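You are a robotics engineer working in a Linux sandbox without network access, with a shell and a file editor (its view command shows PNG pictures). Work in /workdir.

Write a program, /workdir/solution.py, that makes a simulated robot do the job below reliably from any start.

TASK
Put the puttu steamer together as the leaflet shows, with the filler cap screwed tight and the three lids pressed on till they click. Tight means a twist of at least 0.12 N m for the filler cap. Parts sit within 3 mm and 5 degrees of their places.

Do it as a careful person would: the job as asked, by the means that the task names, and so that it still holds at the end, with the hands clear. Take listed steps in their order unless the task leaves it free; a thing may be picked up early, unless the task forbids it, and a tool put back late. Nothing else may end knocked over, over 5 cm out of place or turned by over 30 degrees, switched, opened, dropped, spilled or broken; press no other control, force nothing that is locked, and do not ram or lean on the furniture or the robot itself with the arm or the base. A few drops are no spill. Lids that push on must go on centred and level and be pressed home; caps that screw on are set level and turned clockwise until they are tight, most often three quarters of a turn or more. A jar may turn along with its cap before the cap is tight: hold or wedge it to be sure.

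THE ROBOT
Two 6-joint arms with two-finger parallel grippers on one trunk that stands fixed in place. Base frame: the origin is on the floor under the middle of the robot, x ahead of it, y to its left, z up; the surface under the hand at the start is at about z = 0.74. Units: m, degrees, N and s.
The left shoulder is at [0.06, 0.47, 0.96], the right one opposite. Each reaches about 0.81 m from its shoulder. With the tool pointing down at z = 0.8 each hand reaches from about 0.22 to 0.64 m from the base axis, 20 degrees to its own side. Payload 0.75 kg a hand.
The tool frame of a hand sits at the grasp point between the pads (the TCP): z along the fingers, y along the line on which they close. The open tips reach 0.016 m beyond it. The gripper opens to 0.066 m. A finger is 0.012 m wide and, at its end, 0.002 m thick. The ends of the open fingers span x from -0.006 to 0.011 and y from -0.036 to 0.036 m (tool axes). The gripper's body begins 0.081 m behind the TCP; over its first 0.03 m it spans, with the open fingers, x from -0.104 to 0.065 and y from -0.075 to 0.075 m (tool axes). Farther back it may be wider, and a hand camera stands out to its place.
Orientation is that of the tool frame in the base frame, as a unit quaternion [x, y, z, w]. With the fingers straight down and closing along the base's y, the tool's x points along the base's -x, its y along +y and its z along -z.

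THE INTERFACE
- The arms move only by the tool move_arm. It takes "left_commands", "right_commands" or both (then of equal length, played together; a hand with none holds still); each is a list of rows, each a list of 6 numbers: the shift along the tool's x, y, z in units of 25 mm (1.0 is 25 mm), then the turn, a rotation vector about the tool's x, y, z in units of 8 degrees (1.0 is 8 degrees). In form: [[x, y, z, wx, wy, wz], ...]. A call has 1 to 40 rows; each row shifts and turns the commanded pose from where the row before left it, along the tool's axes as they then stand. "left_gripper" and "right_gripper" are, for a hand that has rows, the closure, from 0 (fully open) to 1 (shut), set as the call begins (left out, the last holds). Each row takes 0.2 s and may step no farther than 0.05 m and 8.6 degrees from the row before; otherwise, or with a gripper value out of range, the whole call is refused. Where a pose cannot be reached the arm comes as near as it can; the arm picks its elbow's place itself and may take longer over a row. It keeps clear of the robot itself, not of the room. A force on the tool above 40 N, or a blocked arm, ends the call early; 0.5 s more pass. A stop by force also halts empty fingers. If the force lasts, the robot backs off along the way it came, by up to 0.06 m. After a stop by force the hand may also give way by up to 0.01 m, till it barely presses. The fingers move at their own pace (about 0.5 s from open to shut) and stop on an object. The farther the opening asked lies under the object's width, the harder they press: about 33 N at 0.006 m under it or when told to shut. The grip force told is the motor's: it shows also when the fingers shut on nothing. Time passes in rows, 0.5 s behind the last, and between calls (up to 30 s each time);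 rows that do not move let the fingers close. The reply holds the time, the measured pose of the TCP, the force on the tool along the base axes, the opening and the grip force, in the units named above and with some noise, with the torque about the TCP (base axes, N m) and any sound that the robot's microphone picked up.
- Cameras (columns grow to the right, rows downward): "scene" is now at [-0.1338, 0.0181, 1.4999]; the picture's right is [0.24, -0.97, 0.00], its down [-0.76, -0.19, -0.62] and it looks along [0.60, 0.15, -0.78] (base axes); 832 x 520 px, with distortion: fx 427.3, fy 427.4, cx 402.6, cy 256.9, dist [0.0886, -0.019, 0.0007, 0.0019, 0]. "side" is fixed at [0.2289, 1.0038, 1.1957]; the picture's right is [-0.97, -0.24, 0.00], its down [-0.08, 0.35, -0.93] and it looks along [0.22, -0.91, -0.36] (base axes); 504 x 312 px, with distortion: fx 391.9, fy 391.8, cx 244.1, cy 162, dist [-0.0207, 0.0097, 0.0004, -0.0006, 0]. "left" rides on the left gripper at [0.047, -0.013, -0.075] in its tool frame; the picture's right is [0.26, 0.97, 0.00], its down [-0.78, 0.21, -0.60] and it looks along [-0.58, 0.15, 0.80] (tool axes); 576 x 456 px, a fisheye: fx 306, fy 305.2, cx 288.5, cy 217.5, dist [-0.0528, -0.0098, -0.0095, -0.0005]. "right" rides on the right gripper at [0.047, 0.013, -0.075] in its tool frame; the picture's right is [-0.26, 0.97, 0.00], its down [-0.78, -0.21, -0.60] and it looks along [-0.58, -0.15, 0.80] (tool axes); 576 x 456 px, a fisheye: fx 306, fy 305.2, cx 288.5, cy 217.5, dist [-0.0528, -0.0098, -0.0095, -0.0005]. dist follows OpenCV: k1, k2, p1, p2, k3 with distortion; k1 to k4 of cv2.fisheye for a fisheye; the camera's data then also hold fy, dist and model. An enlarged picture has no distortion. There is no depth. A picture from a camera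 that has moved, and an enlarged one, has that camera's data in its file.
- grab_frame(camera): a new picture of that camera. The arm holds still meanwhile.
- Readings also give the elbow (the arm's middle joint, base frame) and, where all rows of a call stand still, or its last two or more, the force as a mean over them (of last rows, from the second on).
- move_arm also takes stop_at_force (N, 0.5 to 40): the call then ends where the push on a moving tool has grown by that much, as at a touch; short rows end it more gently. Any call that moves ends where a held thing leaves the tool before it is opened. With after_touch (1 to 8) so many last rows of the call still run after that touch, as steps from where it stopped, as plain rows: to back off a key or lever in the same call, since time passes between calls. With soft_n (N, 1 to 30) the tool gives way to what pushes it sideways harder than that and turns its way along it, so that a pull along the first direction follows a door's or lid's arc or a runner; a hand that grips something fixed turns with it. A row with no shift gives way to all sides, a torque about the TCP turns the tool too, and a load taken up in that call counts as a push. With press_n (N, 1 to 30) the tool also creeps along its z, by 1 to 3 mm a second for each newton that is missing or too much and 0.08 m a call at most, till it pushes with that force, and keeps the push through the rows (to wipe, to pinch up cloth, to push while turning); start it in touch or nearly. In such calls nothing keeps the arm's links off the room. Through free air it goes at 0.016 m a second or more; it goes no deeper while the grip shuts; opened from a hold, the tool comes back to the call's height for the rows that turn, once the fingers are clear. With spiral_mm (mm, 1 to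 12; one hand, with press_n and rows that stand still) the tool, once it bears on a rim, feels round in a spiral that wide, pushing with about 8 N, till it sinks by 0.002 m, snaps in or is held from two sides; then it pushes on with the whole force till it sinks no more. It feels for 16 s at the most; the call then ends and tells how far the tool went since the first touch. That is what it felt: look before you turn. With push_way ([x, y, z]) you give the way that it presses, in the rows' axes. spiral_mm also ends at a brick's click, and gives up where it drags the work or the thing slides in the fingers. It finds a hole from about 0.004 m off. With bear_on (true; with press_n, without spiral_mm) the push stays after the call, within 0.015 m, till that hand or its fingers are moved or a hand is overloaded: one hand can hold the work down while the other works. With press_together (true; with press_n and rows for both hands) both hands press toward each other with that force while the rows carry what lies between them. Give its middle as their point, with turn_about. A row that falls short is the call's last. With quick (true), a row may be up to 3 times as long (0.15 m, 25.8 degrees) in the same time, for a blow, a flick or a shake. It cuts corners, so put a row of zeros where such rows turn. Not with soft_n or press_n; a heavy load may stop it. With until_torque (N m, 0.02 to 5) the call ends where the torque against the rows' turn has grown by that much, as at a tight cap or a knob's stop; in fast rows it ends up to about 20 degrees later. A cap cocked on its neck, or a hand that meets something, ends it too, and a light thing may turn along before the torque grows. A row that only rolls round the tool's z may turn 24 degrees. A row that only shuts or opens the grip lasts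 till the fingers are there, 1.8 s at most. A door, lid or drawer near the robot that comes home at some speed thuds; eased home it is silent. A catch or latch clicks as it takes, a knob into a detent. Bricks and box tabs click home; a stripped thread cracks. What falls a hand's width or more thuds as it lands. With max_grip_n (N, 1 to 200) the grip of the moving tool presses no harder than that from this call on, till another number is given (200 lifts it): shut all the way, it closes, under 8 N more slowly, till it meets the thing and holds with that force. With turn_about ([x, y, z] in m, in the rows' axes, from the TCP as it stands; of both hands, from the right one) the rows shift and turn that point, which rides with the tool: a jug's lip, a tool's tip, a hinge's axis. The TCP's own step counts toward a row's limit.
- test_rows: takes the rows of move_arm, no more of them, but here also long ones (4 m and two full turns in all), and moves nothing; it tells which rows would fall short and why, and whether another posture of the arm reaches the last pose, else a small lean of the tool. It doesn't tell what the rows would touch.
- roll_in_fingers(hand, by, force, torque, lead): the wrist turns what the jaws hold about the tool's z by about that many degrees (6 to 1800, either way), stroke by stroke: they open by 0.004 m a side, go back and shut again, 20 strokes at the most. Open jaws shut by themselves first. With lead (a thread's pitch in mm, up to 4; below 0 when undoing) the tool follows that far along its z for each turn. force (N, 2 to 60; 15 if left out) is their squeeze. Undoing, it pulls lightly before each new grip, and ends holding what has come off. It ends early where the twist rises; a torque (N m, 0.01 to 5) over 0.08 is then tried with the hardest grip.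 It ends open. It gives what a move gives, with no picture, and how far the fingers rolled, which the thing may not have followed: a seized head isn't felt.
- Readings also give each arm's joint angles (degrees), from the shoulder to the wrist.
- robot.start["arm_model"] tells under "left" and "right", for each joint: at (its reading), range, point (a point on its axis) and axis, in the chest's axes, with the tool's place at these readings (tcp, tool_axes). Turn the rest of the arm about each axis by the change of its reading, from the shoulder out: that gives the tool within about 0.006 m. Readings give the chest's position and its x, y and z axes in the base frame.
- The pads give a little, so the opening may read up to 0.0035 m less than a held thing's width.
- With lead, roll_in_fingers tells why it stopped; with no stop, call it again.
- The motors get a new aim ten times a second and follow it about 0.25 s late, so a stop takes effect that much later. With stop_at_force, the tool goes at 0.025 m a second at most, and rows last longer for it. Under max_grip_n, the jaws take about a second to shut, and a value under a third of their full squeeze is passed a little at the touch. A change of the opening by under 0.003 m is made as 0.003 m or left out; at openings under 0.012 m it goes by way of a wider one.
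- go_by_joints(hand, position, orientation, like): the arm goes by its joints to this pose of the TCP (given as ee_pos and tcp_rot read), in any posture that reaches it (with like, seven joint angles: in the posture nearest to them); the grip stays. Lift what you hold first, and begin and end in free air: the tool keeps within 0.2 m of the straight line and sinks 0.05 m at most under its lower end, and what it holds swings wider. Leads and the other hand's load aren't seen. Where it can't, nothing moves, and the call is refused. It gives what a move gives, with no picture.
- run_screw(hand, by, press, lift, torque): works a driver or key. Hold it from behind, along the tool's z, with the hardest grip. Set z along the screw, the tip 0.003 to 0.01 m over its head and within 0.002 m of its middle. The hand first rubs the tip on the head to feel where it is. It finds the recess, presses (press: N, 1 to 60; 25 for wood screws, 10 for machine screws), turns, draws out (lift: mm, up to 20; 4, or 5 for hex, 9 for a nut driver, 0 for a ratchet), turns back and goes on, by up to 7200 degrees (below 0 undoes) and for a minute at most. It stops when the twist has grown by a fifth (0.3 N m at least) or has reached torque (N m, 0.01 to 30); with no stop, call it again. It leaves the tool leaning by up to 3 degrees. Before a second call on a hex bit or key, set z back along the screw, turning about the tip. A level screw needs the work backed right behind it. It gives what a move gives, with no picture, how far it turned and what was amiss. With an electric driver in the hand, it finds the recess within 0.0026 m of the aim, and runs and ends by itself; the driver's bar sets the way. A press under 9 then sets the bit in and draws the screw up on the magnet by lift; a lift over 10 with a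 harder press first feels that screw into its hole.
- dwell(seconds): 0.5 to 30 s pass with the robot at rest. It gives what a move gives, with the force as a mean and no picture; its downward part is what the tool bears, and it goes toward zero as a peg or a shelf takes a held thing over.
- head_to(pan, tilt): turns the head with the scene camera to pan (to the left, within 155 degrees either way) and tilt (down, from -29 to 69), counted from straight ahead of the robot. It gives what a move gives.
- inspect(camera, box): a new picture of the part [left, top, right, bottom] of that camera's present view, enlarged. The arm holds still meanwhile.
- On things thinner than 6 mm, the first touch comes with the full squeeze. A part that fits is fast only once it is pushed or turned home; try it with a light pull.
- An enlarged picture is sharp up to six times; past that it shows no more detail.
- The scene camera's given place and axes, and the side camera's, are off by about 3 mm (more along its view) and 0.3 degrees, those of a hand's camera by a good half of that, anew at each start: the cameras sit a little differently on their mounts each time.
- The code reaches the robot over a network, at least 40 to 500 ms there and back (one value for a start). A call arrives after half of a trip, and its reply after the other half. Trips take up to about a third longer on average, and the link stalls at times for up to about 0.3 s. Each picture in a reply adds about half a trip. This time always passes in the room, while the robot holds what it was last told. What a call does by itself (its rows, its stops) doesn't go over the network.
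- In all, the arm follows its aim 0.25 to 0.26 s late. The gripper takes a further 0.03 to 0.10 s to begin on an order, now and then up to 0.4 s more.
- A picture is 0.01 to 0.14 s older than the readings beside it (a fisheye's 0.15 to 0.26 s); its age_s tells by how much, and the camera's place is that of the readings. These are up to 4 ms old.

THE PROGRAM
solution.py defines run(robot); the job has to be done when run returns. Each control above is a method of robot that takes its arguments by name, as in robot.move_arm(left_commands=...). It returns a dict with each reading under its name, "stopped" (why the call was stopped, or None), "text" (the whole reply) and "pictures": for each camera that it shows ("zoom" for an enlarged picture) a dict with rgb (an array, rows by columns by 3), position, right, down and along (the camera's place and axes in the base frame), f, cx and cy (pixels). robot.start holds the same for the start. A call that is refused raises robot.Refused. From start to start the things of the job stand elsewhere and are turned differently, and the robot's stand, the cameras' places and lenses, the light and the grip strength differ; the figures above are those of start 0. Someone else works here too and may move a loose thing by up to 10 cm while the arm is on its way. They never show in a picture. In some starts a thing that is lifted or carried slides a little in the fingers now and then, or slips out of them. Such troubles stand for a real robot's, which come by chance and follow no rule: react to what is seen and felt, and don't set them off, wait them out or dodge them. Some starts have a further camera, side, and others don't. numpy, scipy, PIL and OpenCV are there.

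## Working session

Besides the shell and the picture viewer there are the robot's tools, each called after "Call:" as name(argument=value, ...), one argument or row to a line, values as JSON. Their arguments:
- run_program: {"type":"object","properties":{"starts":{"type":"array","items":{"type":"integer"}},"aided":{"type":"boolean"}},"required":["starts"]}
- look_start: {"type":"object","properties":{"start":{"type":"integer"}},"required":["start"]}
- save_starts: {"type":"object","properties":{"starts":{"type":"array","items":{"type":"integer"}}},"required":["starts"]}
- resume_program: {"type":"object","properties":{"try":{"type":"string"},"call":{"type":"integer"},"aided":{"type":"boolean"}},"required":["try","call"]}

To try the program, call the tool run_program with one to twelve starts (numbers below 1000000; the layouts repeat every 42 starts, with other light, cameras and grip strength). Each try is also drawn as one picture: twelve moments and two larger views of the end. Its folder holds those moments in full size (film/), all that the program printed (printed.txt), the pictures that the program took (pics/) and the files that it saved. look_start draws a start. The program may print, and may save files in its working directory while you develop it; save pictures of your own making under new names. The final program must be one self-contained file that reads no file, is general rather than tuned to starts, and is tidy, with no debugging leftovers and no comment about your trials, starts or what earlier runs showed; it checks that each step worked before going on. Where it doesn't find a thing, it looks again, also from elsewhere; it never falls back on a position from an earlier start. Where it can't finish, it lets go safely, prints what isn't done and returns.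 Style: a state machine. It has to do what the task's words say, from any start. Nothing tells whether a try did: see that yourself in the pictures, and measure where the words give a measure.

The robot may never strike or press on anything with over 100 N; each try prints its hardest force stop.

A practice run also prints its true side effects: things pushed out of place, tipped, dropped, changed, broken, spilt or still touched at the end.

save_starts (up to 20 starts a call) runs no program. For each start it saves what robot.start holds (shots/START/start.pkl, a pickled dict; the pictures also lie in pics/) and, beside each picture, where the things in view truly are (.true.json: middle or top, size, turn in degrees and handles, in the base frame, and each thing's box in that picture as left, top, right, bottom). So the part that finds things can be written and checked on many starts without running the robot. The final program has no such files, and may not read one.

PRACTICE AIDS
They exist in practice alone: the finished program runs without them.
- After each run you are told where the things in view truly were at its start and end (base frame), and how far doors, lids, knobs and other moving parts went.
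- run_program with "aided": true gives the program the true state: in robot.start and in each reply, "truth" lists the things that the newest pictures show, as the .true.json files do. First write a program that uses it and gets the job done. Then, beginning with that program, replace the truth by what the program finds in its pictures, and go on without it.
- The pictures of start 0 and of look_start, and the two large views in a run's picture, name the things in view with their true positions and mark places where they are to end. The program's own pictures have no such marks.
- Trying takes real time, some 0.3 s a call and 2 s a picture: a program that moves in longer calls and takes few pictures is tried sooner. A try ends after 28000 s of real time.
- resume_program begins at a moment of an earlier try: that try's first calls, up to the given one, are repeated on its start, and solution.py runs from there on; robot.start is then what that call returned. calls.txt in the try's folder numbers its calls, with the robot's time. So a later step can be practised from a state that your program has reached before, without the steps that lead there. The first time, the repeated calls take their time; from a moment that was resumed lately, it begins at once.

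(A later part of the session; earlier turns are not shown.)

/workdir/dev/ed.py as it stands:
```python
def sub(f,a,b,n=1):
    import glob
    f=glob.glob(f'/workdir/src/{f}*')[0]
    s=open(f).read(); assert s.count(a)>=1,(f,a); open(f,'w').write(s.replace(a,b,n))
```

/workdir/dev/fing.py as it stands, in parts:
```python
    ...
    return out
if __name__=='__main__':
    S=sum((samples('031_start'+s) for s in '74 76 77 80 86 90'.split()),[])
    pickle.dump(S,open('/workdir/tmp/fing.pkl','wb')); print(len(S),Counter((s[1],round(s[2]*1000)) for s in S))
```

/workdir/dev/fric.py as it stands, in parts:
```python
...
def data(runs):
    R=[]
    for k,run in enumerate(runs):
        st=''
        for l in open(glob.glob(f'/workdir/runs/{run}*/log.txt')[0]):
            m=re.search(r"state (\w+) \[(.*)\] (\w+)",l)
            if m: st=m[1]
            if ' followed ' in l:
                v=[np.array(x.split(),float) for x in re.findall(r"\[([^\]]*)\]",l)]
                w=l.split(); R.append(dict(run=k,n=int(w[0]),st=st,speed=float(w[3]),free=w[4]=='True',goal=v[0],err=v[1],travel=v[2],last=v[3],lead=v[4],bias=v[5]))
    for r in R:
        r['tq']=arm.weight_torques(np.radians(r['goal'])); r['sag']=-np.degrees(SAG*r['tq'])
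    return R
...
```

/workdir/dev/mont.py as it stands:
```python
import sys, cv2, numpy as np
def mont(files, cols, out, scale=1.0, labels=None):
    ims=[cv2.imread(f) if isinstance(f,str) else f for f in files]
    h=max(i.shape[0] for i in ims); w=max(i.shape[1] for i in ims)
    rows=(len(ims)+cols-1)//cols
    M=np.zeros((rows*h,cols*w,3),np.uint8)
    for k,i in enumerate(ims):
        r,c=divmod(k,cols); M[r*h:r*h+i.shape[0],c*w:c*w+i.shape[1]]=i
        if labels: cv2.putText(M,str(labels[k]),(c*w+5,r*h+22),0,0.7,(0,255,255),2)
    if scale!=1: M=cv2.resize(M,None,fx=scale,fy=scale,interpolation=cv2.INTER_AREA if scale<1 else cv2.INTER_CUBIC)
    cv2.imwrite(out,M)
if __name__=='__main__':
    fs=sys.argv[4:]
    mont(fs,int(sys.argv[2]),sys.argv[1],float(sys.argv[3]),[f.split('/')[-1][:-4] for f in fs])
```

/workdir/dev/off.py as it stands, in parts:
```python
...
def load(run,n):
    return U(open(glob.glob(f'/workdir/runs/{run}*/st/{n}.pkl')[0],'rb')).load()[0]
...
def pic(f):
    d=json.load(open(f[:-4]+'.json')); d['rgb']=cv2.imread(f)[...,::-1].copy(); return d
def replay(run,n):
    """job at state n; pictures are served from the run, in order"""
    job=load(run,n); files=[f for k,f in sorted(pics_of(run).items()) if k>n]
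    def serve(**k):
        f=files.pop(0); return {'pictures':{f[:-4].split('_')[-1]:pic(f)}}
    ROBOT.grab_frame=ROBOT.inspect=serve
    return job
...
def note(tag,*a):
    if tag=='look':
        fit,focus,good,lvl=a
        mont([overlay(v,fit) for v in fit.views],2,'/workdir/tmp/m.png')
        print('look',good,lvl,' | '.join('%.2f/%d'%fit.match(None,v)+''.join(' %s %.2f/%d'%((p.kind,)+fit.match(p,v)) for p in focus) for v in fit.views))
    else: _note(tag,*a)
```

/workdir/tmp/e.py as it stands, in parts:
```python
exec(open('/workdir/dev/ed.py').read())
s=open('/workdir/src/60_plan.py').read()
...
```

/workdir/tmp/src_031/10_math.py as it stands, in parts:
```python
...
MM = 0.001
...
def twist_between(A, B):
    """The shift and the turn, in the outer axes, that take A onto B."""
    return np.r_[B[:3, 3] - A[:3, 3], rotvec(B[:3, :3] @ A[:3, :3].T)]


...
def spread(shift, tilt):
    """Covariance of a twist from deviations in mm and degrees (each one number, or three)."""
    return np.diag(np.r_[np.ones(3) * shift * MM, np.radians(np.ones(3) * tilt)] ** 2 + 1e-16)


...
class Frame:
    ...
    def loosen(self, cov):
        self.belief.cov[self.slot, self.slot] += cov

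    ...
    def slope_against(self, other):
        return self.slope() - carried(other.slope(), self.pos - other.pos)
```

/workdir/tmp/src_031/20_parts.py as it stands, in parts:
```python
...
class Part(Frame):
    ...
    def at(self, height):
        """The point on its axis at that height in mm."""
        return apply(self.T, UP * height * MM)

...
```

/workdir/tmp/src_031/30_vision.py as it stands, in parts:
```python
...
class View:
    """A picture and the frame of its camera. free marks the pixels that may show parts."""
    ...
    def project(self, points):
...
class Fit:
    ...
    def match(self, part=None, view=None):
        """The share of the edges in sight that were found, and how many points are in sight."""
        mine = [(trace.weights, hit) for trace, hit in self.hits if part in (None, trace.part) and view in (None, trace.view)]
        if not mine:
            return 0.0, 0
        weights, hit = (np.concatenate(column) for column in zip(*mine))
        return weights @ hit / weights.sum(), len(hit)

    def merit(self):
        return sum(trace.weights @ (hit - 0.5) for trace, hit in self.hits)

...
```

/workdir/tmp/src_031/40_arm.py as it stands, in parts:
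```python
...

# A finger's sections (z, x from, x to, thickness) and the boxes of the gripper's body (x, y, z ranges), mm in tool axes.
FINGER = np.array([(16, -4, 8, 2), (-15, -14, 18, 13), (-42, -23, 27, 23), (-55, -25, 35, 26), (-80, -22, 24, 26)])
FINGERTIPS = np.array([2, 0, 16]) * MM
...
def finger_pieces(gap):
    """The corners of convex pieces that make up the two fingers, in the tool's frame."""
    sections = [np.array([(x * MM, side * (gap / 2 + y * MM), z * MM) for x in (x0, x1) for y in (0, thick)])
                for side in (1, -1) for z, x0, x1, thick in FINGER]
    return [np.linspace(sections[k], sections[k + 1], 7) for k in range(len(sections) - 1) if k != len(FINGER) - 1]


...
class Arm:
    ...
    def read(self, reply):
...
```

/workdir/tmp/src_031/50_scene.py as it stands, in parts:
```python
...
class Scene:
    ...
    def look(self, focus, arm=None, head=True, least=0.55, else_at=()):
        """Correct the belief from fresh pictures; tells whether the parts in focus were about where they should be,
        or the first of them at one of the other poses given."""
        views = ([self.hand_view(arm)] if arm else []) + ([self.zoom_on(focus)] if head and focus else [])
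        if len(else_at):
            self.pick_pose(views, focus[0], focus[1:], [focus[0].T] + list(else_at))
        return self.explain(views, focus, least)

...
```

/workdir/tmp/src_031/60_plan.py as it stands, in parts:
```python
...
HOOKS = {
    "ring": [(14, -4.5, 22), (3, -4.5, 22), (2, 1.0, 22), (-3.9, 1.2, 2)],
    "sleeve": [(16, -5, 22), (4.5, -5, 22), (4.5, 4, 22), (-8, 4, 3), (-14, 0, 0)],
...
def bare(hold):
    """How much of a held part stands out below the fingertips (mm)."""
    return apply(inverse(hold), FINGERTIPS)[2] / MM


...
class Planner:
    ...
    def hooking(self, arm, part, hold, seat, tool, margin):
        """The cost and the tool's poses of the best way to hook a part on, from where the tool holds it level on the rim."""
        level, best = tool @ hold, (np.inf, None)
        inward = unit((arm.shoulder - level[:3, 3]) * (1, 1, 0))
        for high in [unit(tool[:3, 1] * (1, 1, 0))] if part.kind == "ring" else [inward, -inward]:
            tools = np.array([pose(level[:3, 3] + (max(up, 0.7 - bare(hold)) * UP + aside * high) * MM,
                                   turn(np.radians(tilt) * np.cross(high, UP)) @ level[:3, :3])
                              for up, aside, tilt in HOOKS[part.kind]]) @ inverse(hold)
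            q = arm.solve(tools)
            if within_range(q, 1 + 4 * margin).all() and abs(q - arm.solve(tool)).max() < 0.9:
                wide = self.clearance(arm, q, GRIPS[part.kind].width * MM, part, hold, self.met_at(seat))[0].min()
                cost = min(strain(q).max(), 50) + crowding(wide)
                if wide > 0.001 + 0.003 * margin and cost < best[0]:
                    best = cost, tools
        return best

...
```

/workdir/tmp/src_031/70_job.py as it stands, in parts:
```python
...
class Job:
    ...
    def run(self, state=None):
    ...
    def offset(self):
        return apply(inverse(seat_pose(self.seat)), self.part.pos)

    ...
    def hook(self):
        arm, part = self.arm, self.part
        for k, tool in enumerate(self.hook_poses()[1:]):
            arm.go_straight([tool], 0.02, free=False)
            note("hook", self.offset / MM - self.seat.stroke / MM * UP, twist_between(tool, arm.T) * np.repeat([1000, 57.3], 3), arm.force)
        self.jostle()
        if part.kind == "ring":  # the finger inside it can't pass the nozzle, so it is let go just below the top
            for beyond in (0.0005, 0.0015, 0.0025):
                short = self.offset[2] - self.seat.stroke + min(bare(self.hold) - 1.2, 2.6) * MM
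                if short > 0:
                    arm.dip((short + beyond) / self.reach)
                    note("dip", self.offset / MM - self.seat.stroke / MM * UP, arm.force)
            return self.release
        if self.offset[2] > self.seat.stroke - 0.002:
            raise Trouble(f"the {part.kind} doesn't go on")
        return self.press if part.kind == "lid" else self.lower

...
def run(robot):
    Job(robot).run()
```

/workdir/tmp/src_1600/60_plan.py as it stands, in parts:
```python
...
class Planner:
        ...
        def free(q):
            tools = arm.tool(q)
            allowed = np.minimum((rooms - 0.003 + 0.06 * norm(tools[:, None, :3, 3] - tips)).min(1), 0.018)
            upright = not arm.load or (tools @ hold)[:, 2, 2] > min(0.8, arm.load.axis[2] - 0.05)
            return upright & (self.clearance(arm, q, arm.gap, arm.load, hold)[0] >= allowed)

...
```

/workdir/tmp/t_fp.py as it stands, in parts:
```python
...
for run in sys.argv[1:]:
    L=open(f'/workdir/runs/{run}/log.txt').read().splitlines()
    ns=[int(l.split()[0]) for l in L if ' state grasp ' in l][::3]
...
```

View /workdir/tmp/m.png

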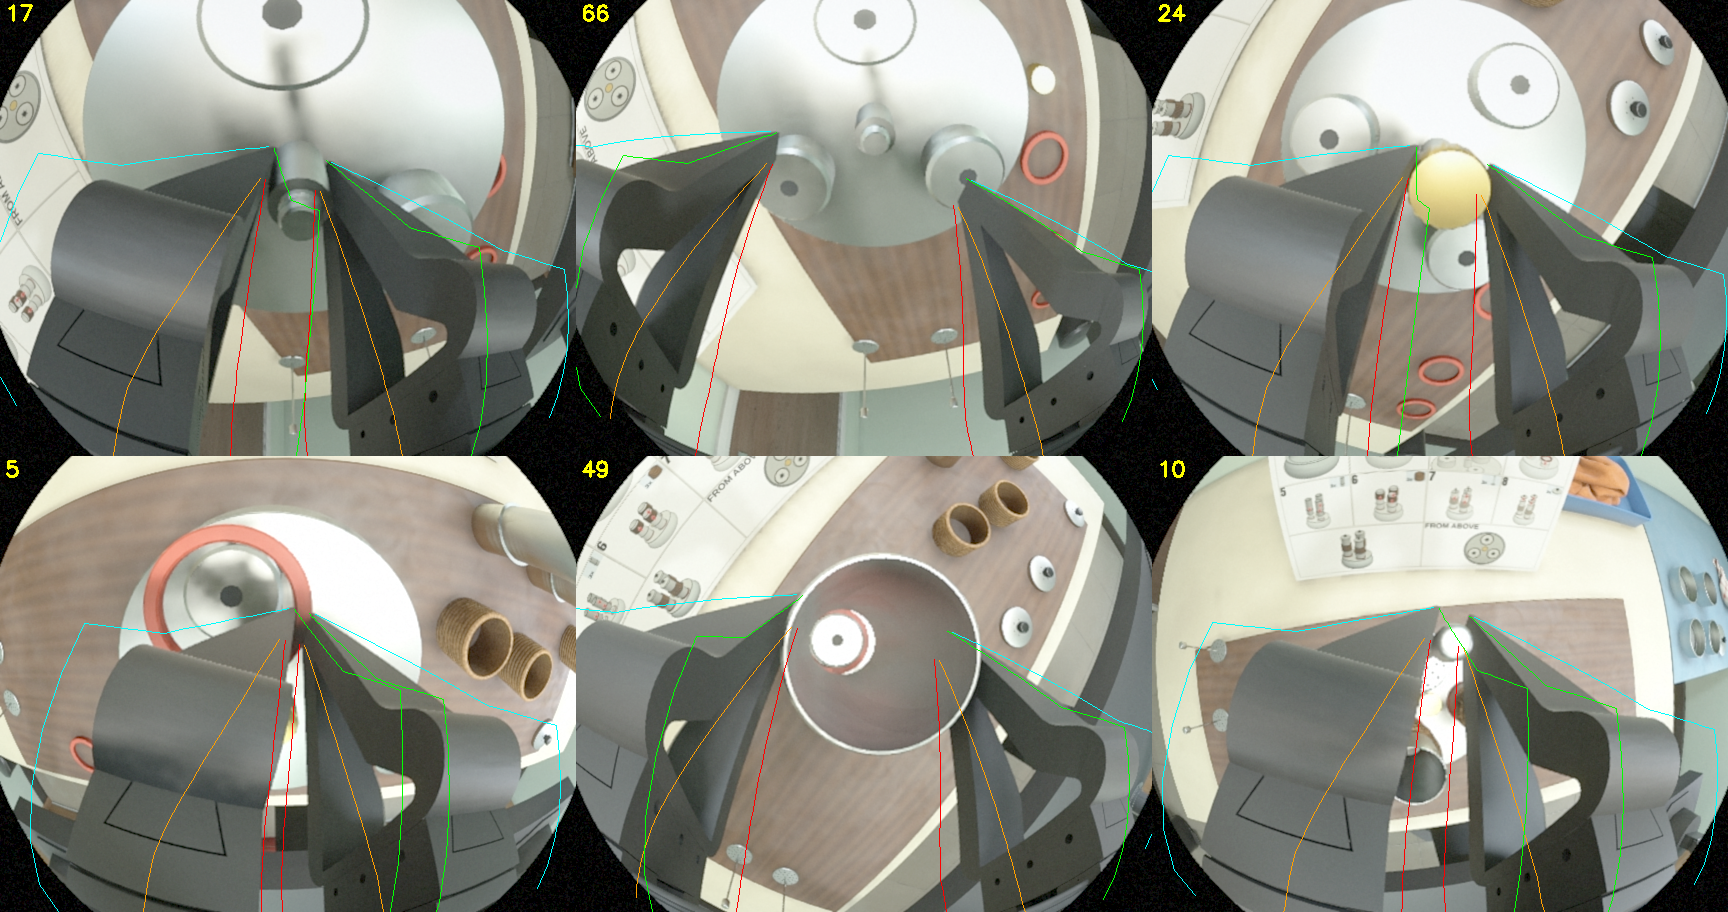

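```bash
cd /workdir && cat > dev/fing2.py <<'EOF'
exec(open('/workdir/dev/off.py').read())
from scipy.optimize import minimize
S=pickle.load(open('/workdir/tmp/fing.pkl','rb'))
class Cam: pass
D=[]
for f,name,gap,T in S[::2]:
    c=Cam(); c.T=T; v=View(pic(f),c); g=cv2.GaussianBlur(v.rgb.max(2).astype(float),(0,0),1)
    ring=np.zeros(g.shape,np.uint8)
    for p in finger_pieces(gap): cv2.fillConvexPoly(ring,cv2.convexHull(v.project(p.reshape(-1,3)).astype(np.int32)),1)
    inside=(ring>0)&(v.free>0); lev=np.percentile(g[inside],50)
    w=np.where(g>max(2.6*lev,lev+55),1.,np.where(g<lev*1.5+6,-1.,0))*(v.free>0)
    w[400:]=0
    v.image=v.smooth=None
    D.append((v,gap,w[::2,::2].astype(np.float32)))
def pieces(F,gap):
    sec=[np.array([(x*MM,side*(gap/2+y*MM),z*MM) for x in (x0,x1) for y in (i,o)]) for side in (1,-1) for z,x0,x1,i,o in F]
    return [np.linspace(sec[k],sec[k+1],4).reshape(-1,3) for k in range(len(sec)-1) if k!=len(F)-1]
def mask(F,v,gap,s=2):
    m=np.zeros(v.free[::s,::s].shape,np.uint8)
    for p in pieces(F,gap): cv2.fillConvexPoly(m,cv2.convexHull((v.project(p)/s*16).astype(np.int32)),1,shift=4)
    return m
def loss(F): return sum((mask(F,v,gap)*np.where(w<0,2.5*w,w)).sum() for v,gap,w in D)/len(D)
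F=np.array([(16,-4,8,0,2),(-15,-14,18,2,13),(-42,-23,27,5,23),(-55,-25,35,6,26),(-80,-22,24,6,26)],float)
best=loss(F)
for step in (2,1,1,.5,.5):
    for i in range(5):
        for j in range(5):
            if j==0 and i in (0,4): continue
            for sg in (1,-1):
                while True:
                    G=F.copy(); G[i,j]+=sg*step; l=loss(G)
                    if l<best-1 and G[i,3]<G[i,4] and G[i,3]>=-.5: F,best=G,l
                    else: break
    print(step,best,F.tolist(),flush=True)
ims=[];done=set()
for v,gap,w in D:
    k=round(gap*200)
    if k in done or len(ims)>=6 or k in (4,12): continue
    done.add(k); im=(255*(v.rgb[...,::-1]/255.)**.55).astype(np.uint8).copy()
    cv2.drawContours(im,cv2.findContours(mask(F,v,gap,1),cv2.RETR_LIST,cv2.CHAIN_APPROX_NONE)[0],-1,(0,0,255),1); ims.append(im)
cv2.imwrite('/workdir/tmp/m.png',np.vstack([np.hstack(ims[:3]),np.hstack(ims[3:6])]))
EOF
time python3 dev/fing2.py
```

```text
2 -38876.152 [[16.0, -30.0, 8.0, 0.0, 2.0], [-23.0, -12.0, 18.0, 2.0, 15.0], [-50.0, -41.0, 27.0, 1.0, 25.0], [-57.0, -19.0, 35.0, 0.0, 20.0], [-80.0, -22.0, 24.0, 4.0, 26.0]]
1 -38948.99 [[16.0, -29.0, 8.0, 0.0, 2.0], [-23.0, -10.0, 18.0, 2.0, 15.0], [-47.0, -41.0, 27.0, 2.0, 28.0], [-58.0, -19.0, 34.0, 1.0, 20.0], [-80.0, -22.0, 27.0, 3.0, 26.0]]
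1 -38990.133 [[16.0, -27.0, 8.0, 0.0, 2.0], [-24.0, -10.0, 18.0, 2.0, 16.0], [-47.0, -41.0, 27.0, 1.0, 28.0], [-57.0, -8.0, 34.0, 1.0, 20.0], [-80.0, -22.0, 27.0, 3.0, 27.0]]
0.5 -39021.348 [[16.0, -27.0, 8.0, -0.5, 2.0], [-24.5, -10.0, 18.0, 2.0, 16.5], [-47.0, -41.0, 27.0, 1.0, 28.0], [-57.0, -8.0, 34.0, 1.0, 20.0], [-80.0, -22.0, 27.0, 3.0, 27.0]]
0.5 -39039.387 [[16.0, -26.5, 8.0, -0.5, 2.0], [-24.5, -10.0, 17.5, 2.0, 17.5], [-47.0, -41.0, 27.0, 1.0, 28.0], [-57.0, -8.0, 34.0, 1.0, 20.0], [-80.0, -22.0, 27.0, 3.0, 27.0]]
real	0m10.511s
user	0m10.419s
sys	0m0.212s
```

View /workdir/tmp/m.png

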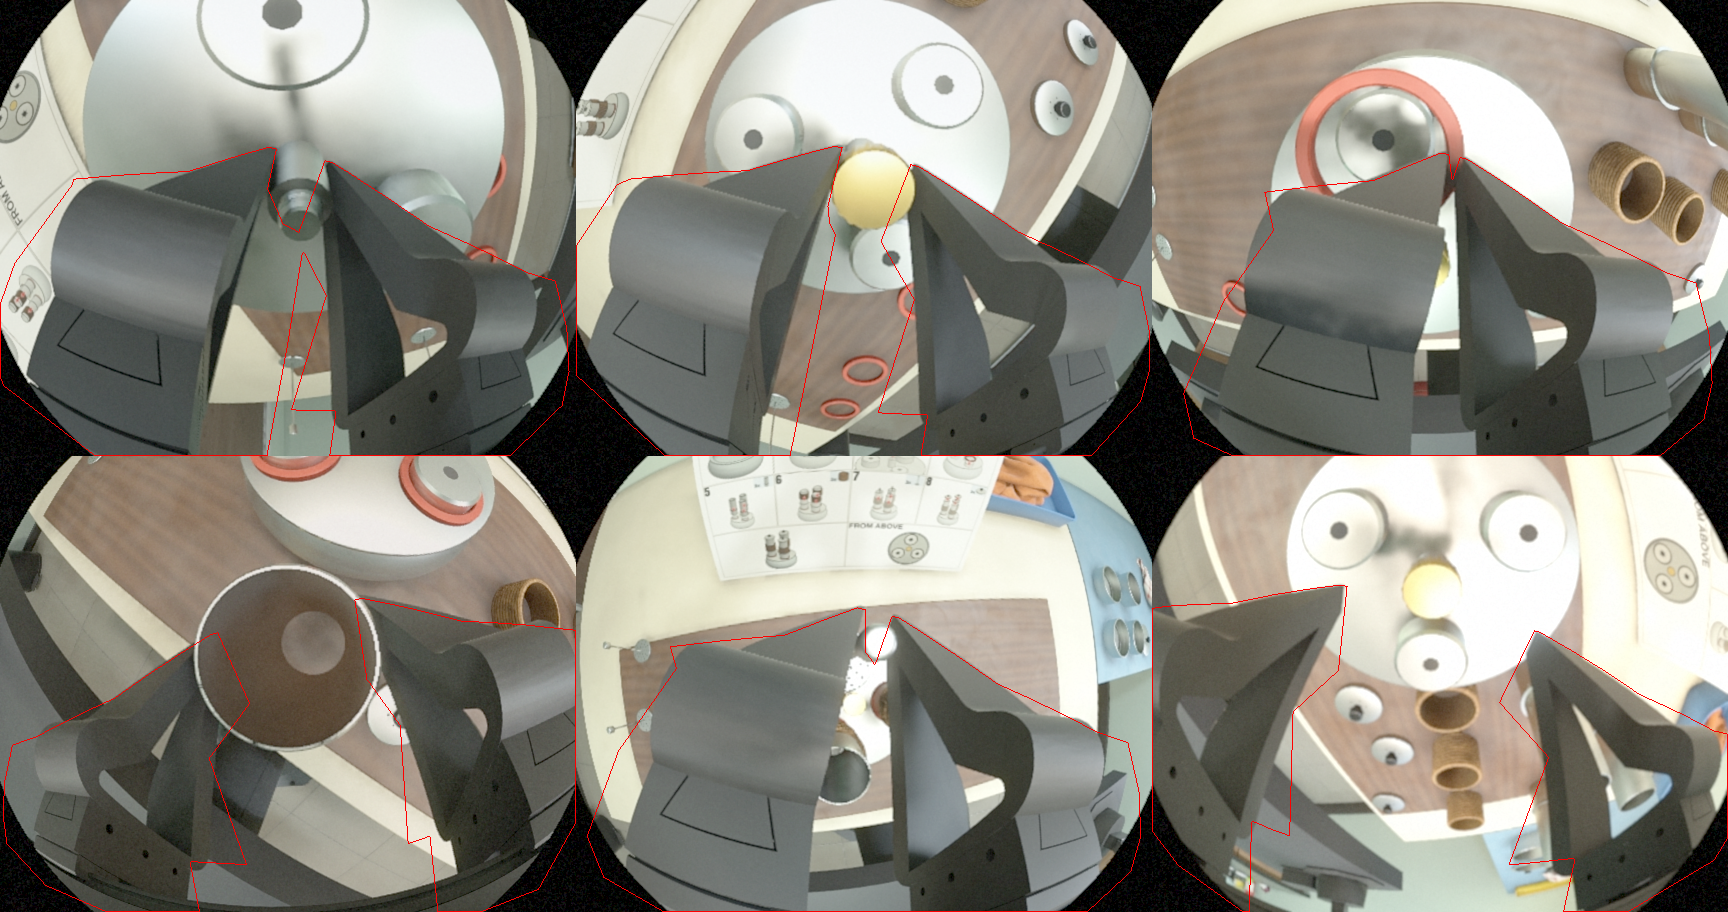

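```bash
cd /workdir && cat > dev/fing3.py <<'EOF'
exec(open('/workdir/dev/fing2.py').read().split('F=np.array')[0])
F=np.array(eval(sys.argv[1]),float)
ims=[];done=Counter()
for v,gap,w in D:
    k=round(gap*200)
    if done[k]>=(2 if k==2 else 1) or len(ims)>=8 or k in (12,): continue
    done[k]+=1; im=(255*(v.rgb[...,::-1]/255.)**.55).astype(np.uint8).copy()
    cv2.drawContours(im,cv2.findContours(mask(F,v,gap,1),cv2.RETR_LIST,cv2.CHAIN_APPROX_NONE)[0],-1,(0,0,255),1); ims.append(cv2.resize(im[110:400,130:440],None,fx=1.5,fy=1.5))
cv2.imwrite('/workdir/tmp/m.png',np.vstack([np.hstack(ims[:4]),np.hstack(ims[4:8])]))
EOF
python3 dev/fing3.py "[(16,-4,8,0,2),(-15,-14,18,3.5,13),(-42,-23,27,7,23),(-55,-25,35,8.5,26),(-80,-22,24,9,26)]"
```

```text
Traceback (most recent call last):
  File "/workdir/dev/fing3.py", line 9, in <module>
    cv2.imwrite('/workdir/tmp/m.png',np.vstack([np.hstack(ims[:4]),np.hstack(ims[4:8])]))
                                     ~~~~~~~~~^^^^^^^^^^^^^^^^^^^^^^^^^^^^^^^^^^^^^^^^^^
ValueError: all the input array dimensions except for the concatenation axis must match exactly, but along dimension 1, the array at index 0 has size 1860 and the array at index 1 has size 1395
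```

View /workdir/tmp/m.png

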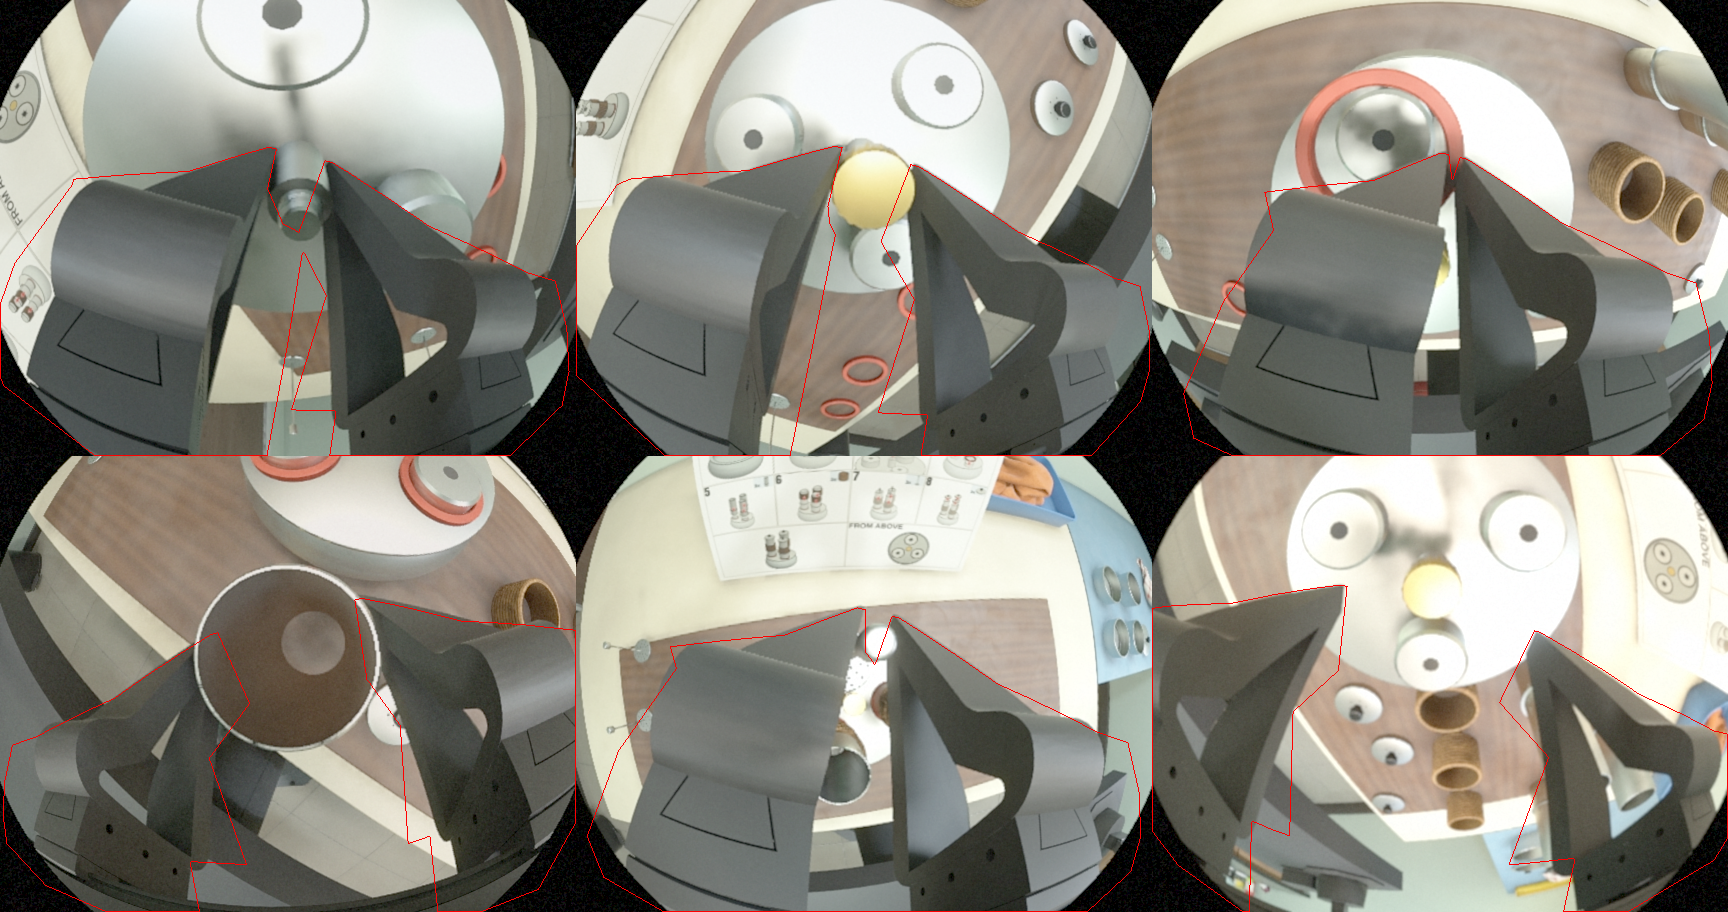

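```bash
cd /workdir && sed -i 's/(2 if k==2 else 1)/(3 if k==2 else 1)/' dev/fing3.py && python3 dev/fing3.py "[(16,-4,8,0,2),(-15,-14,18,3.5,13),(-42,-23,27,7,23),(-55,-25,35,8.5,26),(-80,-22,24,9,26)]"
```

```text
(no output)
```

View /workdir/tmp/m.png

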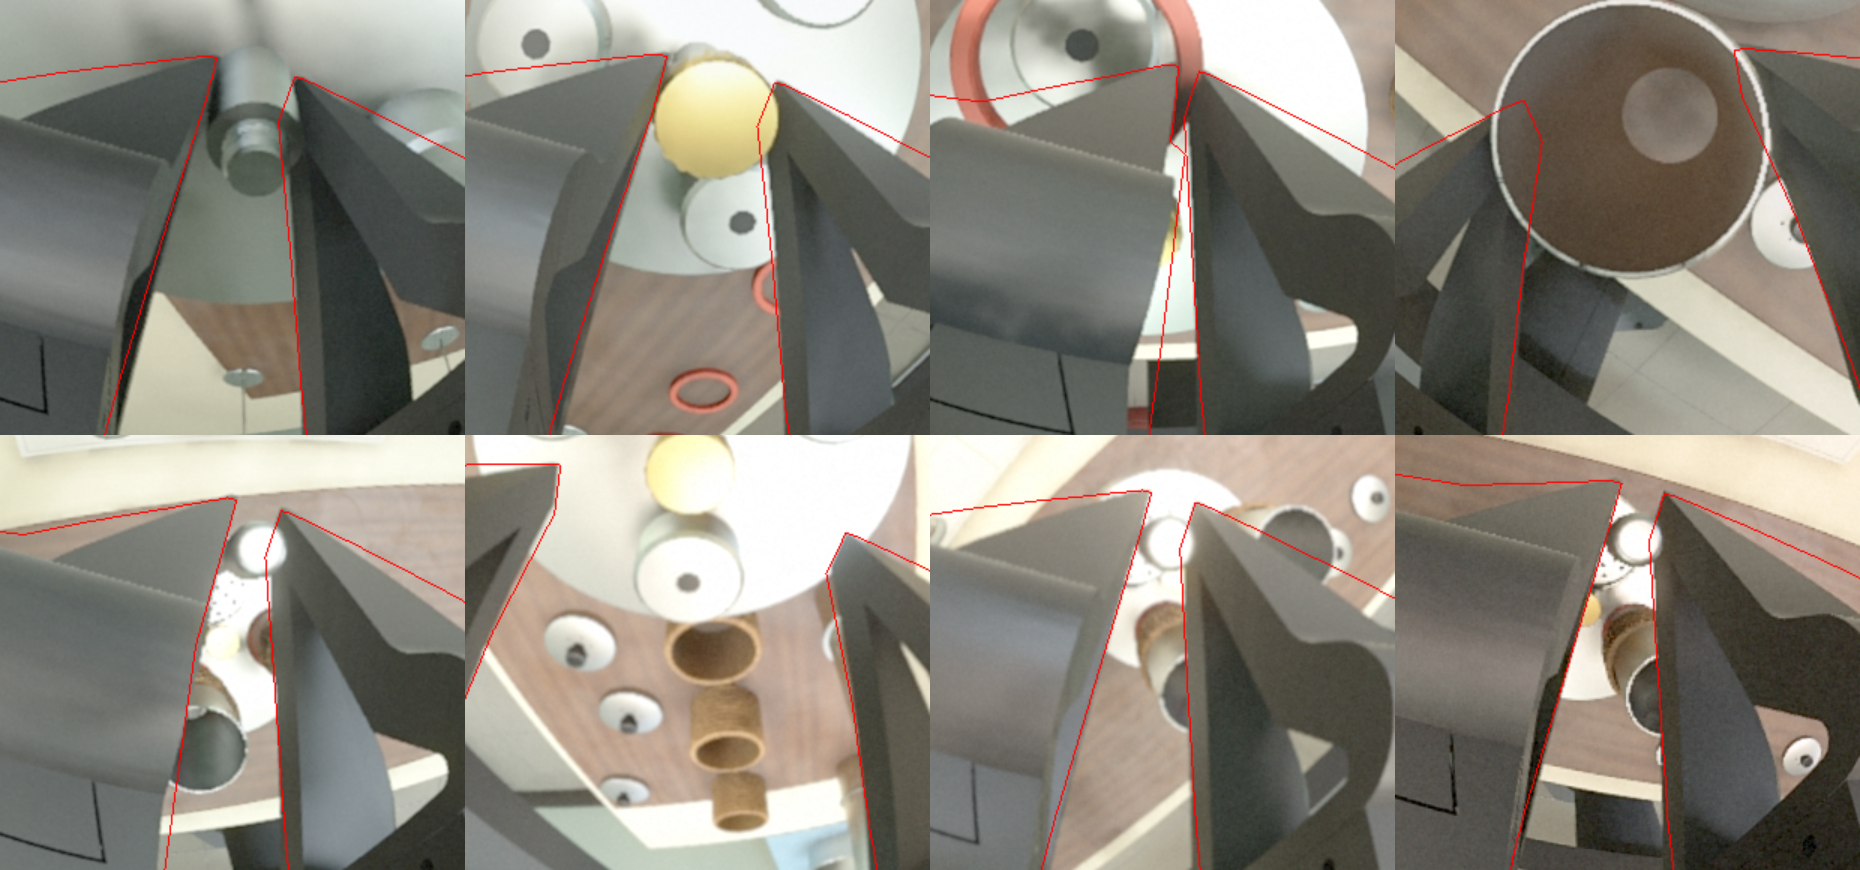

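```bash
cd /workdir && python3 - <<'EOF'
exec(open('dev/ed.py').read())
sub('40','''# A finger's sections (z, x from, x to, thickness) and the boxes of the gripper's body (x, y, z ranges), mm in tool axes.
FINGER = np.array([(16, -4, 8, 2), (-15, -14, 18, 13), (-42, -23, 27, 23), (-55, -25, 35, 26), (-80, -22, 24, 26)])''',
'''# A finger's sections (z, x range, range of y beyond the pad) and the boxes of the gripper's body, mm in tool axes.
FINGER = np.array([(16, -4, 8, 0, 2), (-15, -14, 18, 3.5, 13), (-42, -23, 27, 7, 23), (-55, -25, 35, 8.5, 26), (-80, -22, 24, 9, 26)])''')
sub('40','''for x in (x0, x1) for y in (0, thick)])
                for side in (1, -1) for z, x0, x1, thick in FINGER]''','''for x in (x0, x1) for y in (y0, y1)])
                for side in (1, -1) for z, x0, x1, y0, y1 in FINGER]''')
sub('60','"ring": [(14, -4.5, 22), (3, -4.5, 22), (2, 1.0, 22), (-3.9, 1.2, 2)],','"ring": [(14, -4.5, 22), (3, -4.5, 22), (2, 1.0, 22), (-4.8, 1.0, 2)],')
sub('60','max(up, 0.7 - bare(hold))','max(up, -0.2 - bare(hold))')
sub('70','''            for beyond in (0.0005, 0.0015, 0.0025):
                short = self.offset[2] - self.seat.stroke + min(bare(self.hold) - 1.2, 2.6) * MM''','''            for beyond in (0.0007, 0.0015, 0.0025):
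                short = self.offset[2] - self.seat.stroke + min(bare(self.hold) - 0.1, 3.7) * MM''')
EOF
cat > dev/aligns.py <<'EOF'
exec(open('/workdir/dev/off.py').read())
import re
LOG=[]
def note(tag,*a):
    if tag=='look':
        fit,focus,good,lvl=a; LOG.append((good,lvl,' | '.join(''.join(' %s %.2f/%d'%((p.kind,)+fit.match(p,v)) for p in focus) for v in fit.views),fit))
def aligns(run,kinds):
    L=[l for l in open(f'/workdir/runs/{run}/log.txt').read().splitlines()]
    for i,l in enumerate(L):
        m=re.match(r"\s*(\d+)\s+[\d.]+ state align \[\('(\w+)'",l)
        if m and m[2] in kinds:
            job=replay(run,int(m[1]))
            if not job.mounting: continue
            old=[x for x in L[i:i+30] if ' seen ' in x][0]; old=np.array(re.findall(r'\[([^\]]*)\]',old)[1].split(),float)
            end=next(x for x in L[i:] if 'TROUBLE' in x or 'CHECK' in x)
            job.part.loosen(spread(1.0,1.0)); LOG.clear(); ok=job.look()
            S=job.part.slope_against(job.seat.holder); sd=np.sqrt(np.diag(S@job.scene.belief.cov@S.T))[:3]/MM
            d=job.offset/MM-old
            print(run[-3:],m[1],m[2],ok,LOG[-1][1:3],'change',d,'sd',sd,'FAILED' if 'TROUBLE' in end else '',flush=True)
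if __name__=='__main__':
    for r in sys.argv[2:]: aligns('031_start'+r,sys.argv[1].split(','))
EOF
(python3 dev/aligns.py sieve 74 86 104 75 76 77 > tmp/a1.txt & python3 dev/aligns.py sieve 78 79 80 81 88 90 > tmp/a2.txt; wait); cat tmp/a1.txt tmp/a2.txt
```

```text
t74 474 sieve True (0, ' sieve 0.67/35 tube 0.00/0 |  sieve 0.99/118 tube 0.97/93') change [ 1.14 -0.42 -0.97] sd [0.48 0.24 0.4 ] 
t74 498 sieve True (0, ' sieve 0.91/33 tube 0.00/0 |  sieve 0.93/120 tube 0.98/140') change [ 0.4  -0.46 -0.59] sd [0.45 0.19 0.35] 
t74 524 sieve True (0, ' sieve 0.90/29 tube 0.00/0 |  sieve 0.97/122 tube 0.99/136') change [ 0.55 -0.73 -0.78] sd [0.46 0.19 0.41] FAILED
t74 540 sieve True (0, ' sieve 0.77/30 tube 1.00/4 |  sieve 0.99/122 tube 0.99/135') change [ 0.76 -1.03 -1.06] sd [0.58 0.24 0.5 ] 
t86 349 sieve True (3, ' sieve 0.76/30 tube 0.60/10 |  sieve 0.86/107 tube 0.97/91') change [ 2.79  0.07 -2.32] sd [0.73 0.34 0.6 ] FAILED
t86 358 sieve True (3, ' sieve 0.63/56 tube 1.00/4 |  sieve 0.97/127 tube 0.98/94') change [ 0.35 -0.03 -0.25] sd [0.55 0.26 0.4 ] FAILED
t86 379 sieve True (0, ' sieve 0.79/35 tube 0.67/6 |  sieve 0.95/113 tube 0.99/93') change [-0.02 -0.   -0.03] sd [0.53 0.26 0.4 ] 
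t86 399 sieve True (0, ' sieve 0.84/34 tube 0.62/8 |  sieve 0.92/83 tube 0.97/160') change [ 0.18  0.76 -0.62] sd [0.42 0.2  0.36] 
t86 421 sieve True (0, ' sieve 0.77/34 tube 1.00/5 |  sieve 0.99/121 tube 0.99/160') change [ 1.15 -1.06 -1.21] sd [0.39 0.23 0.34] 
104 364 sieve True (0, ' sieve 0.77/32 tube 0.71/7 |  sieve 0.96/118 tube 0.99/79') change [ 1.29  0.16 -1.04] sd [0.47 0.23 0.38] FAILED
104 377 sieve True (0, ' sieve 0.93/31 tube 1.00/4 |  sieve 0.79/116 tube 0.98/81') change [ 0.02  0.2  -0.68] sd [0.5  0.26 0.38] FAILED
104 385 sieve True (3, ' sieve 0.92/30 tube 1.00/7 |  sieve 0.83/118 tube 0.99/83') change [ 0.34  0.04 -0.24] sd [0.5  0.27 0.38] FAILED
104 407 sieve True (0, ' sieve 0.89/29 tube 1.00/4 |  sieve 0.97/119 tube 0.98/81') change [ 1.17  0.17 -0.86] sd [0.51 0.26 0.39] 
104 426 sieve True (0, ' sieve 0.89/32 tube 0.00/0 |  sieve 0.97/117 tube 0.99/154') change [-0.99  0.51  0.81] sd [0.49 0.21 0.42] 
104 447 sieve True (0, ' sieve 0.76/29 tube 0.71/7 |  sieve 0.98/118 tube 0.98/162') change [ 0.28 -0.18 -0.26] sd [0.44 0.26 0.39] 
t75 472 sieve True (0, ' sieve 0.79/76 tube 0.00/0 |  sieve 0.99/117 tube 0.99/79') change [-0.88  1.    1.  ] sd [0.36 0.26 0.32] 
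t75 493 sieve True (0, ' sieve 0.91/42 tube 0.00/0 |  sieve 0.99/119 tube 0.99/164') change [-0.44  0.38  0.48] sd [0.38 0.17 0.35] 
t75 516 sieve True (0, ' sieve 0.89/33 tube 0.00/0 |  sieve 0.96/122 tube 0.98/167') change [-0.31  0.32  0.37] sd [0.54 0.18 0.44] 
t76 356 sieve True (0, ' sieve 0.78/31 tube 0.00/0 |  sieve 0.98/116 tube 0.96/89') change [ 0.82  0.01 -0.59] sd [0.53 0.24 0.41] 
t76 379 sieve True (0, ' sieve 0.87/31 tube 0.60/5 |  sieve 0.94/117 tube 0.97/137') change [ 0.33 -0.25 -0.33] sd [0.53 0.19 0.43] 
t76 400 sieve True (0, ' sieve 0.63/33 tube 0.00/4 |  sieve 0.98/117 tube 0.96/158') change [-0.16 -0.    0.09] sd [0.46 0.23 0.4 ] 
t77 323 sieve True (0, ' sieve 0.80/33 tube 0.71/7 |  sieve 0.91/86 tube 0.99/80') change [ 0.45  0.05 -0.33] sd [0.43 0.21 0.36] 
t77 344 sieve True (0, ' sieve 0.85/31 tube 0.00/0 |  sieve 0.97/83 tube 0.98/159') change [ 1.13 -0.62 -1.03] sd [0.46 0.18 0.38] 
t77 365 sieve True (0, ' sieve 1.00/33 tube 0.00/0 |  sieve 0.99/124 tube 0.95/165') change [ 0.47 -0.18 -0.45] sd [0.37 0.3  0.34] 
t78 407 sieve True (0, ' sieve 0.93/50 tube 0.00/0 |  sieve 0.91/116 tube 0.98/94') change [ 3.08 -0.21 -2.21] sd [0.4  0.24 0.34] 
t78 435 sieve True (0, ' sieve 0.88/41 tube 0.00/0 |  sieve 0.98/120 tube 0.94/154') change [ 0.08 -0.15 -0.16] sd [0.38 0.25 0.33] 
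t78 457 sieve True (0, ' sieve 0.97/29 tube 0.50/8 |  sieve 0.94/116 tube 0.98/161') change [ 0.21 -0.18 -0.22] sd [0.46 0.25 0.38] 
t79 426 sieve True (0, ' sieve 0.98/28 tube 1.00/5 |  sieve 0.99/95 tube 0.96/109') change [ 0.75 -0.24 -0.56] sd [0.43 0.27 0.35] 
t79 446 sieve True (0, ' sieve 0.88/31 tube 0.00/0 |  sieve 0.98/123 tube 0.95/156') change [ 0.51 -0.4  -0.55] sd [0.4  0.19 0.34] 
t79 471 sieve True (0, ' sieve 0.91/31 tube 0.67/6 |  sieve 0.97/122 tube 0.97/158') change [ 0.4   1.05 -0.89] sd [0.4  0.21 0.35] 
t80 330 sieve True (0, ' sieve 0.87/32 tube 0.75/4 |  sieve 0.94/87 tube 0.95/92') change [ 0.5   0.14 -0.37] sd [0.44 0.28 0.36] 
t80 350 sieve True (0, ' sieve 0.79/32 tube 0.00/0 |  sieve 0.86/81 tube 0.96/132') change [0.27 0.13 1.04] sd [0.48 0.24 0.41] 
t80 370 sieve True (0, ' sieve 0.87/32 tube 0.00/0 |  sieve 0.94/119 tube 0.97/154') change [ 0.6   0.03 -0.49] sd [0.42 0.24 0.35] 
t81 396 sieve True (0, ' sieve 0.84/37 tube 0.50/8 |  sieve 0.93/116 tube 1.00/89') change [ 0.92 -0.47 -0.75] sd [0.45 0.25 0.35] 
t81 417 sieve True (0, ' sieve 0.96/37 tube 1.00/4 |  sieve 0.95/124 tube 0.94/153') change [ 1.06 -2.18 -1.88] sd [0.37 0.2  0.31] 
t81 442 sieve True (0, ' sieve 1.00/31 tube 1.00/5 |  sieve 0.96/123 tube 0.96/156') change [ 1.07 -0.74 -1.09] sd [0.41 0.26 0.34] 
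t88 349 sieve True (0, ' sieve 0.92/30 tube 0.00/0 |  sieve 0.93/117 tube 0.98/137') change [ 0.12  0.04 -0.11] sd [0.51 0.19 0.41] 
t88 377 sieve True (0, ' sieve 0.93/32 tube 0.00/0 |  sieve 0.98/87 tube 0.93/95') change [ 0.52 -0.31 -0.48] sd [0.48 0.23 0.38] 
t88 398 sieve True (0, ' sieve 0.91/31 tube 0.00/0 |  sieve 0.96/120 tube 0.97/163') change [ 1.1  -0.88 -1.24] sd [0.45 0.22 0.39] 
t90 323 sieve True (0, ' sieve 0.92/37 tube 0.90/10 |  sieve 0.95/70 tube 0.97/77') change [ 0.49  0.09 -0.34] sd [0.55 0.24 0.33] 
t90 343 sieve True (0, ' sieve 0.79/27 tube 0.71/7 |  sieve 0.95/124 tube 0.96/151') change [ 1.34 -0.39 -0.99] sd [0.4  0.2  0.31] 
t90 367 sieve True (0, ' sieve 0.91/31 tube 0.00/0 |  sieve 0.96/113 tube 0.96/143') change [-0.73  0.24  0.46] sd [0.42 0.25 0.35] 
```

```bash
cd /workdir && cat > tmp/t1.py <<'EOF'
exec(open('/workdir/dev/aligns.py').read().split("if __name__")[0])
def big(view,fit,box,s):
    x0,y0,x1,y1=box; im=cv2.resize((255*(view.rgb[y0:y1,x0:x1,::-1]/255.)**.8).astype(np.uint8),None,fx=s,fy=s,interpolation=cv2.INTER_CUBIC)
    for trace,hit in fit.hits:
        if trace.view is view:
            for (u,v),h in zip(trace.uv,hit): cv2.circle(im,(int((u-x0+.5)*s),int((v-y0+.5)*s)),2,(0,200,0) if h else (0,0,255),-1)
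    return im
rows=[]
for run,n in (('86',358),('104',377),('104',385)):
    job=replay('031_start'+run,n); job.part.loosen(spread(1.0,1.0)); LOG.clear(); job.look()
    fit=max((l[3] for l in LOG if l[0]),key=lambda f:f.merit()); v=fit.views[1]; c=v.project(job.part.at(60)).astype(int)
    print(run,n,job.offset/MM,twist_between(job.planned_hold,job.hold)*np.repeat([1000,57.3],3),[l[:3] for l in LOG])
    rows.append(np.vstack([big(fit.views[0],fit,(235,135,325,235),6),big(v,fit,(c[0]-90,max(c[1]-130,0),c[0]+90,max(c[1]-130,0)+280),3)[:840]]))
cv2.imwrite('/workdir/tmp/m.png',np.hstack(rows))
EOF
python3 tmp/t1.py
```

```text
86 358 [  0.02   1.   154.14] [ 0.22 -0.92 -0.17  0.49 -0.25  0.27] [(np.True_, 0, ' sieve 0.47/45 tube 0.50/6 |  sieve 0.95/125 tube 0.98/93'), (np.True_, 1, ' sieve 0.54/53 tube 0.57/7 |  sieve 0.95/127 tube 0.98/94'), (np.True_, 3, ' sieve 0.63/56 tube 1.00/4 |  sieve 0.97/127 tube 0.98/94')]
104 377 [  0.66  -0.77 155.17] [-0.15 -1.39 -0.92 -0.49 -0.81 -0.29] [(np.True_, 0, ' sieve 0.93/31 tube 1.00/4 |  sieve 0.79/116 tube 0.98/81')]
104 385 [  1.13  -0.35 156.07] [-1.04 -0.49  0.03  0.36 -0.28  0.2 ] [(np.True_, 0, ' sieve 0.52/44 tube 1.00/5 |  sieve 0.97/122 tube 0.97/83'), (np.True_, 1, ' sieve 0.42/47 tube 1.00/5 |  sieve 0.96/122 tube 0.97/83'), (np.True_, 3, ' sieve 0.92/30 tube 1.00/7 |  sieve 0.83/118 tube 0.99/83')]
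```

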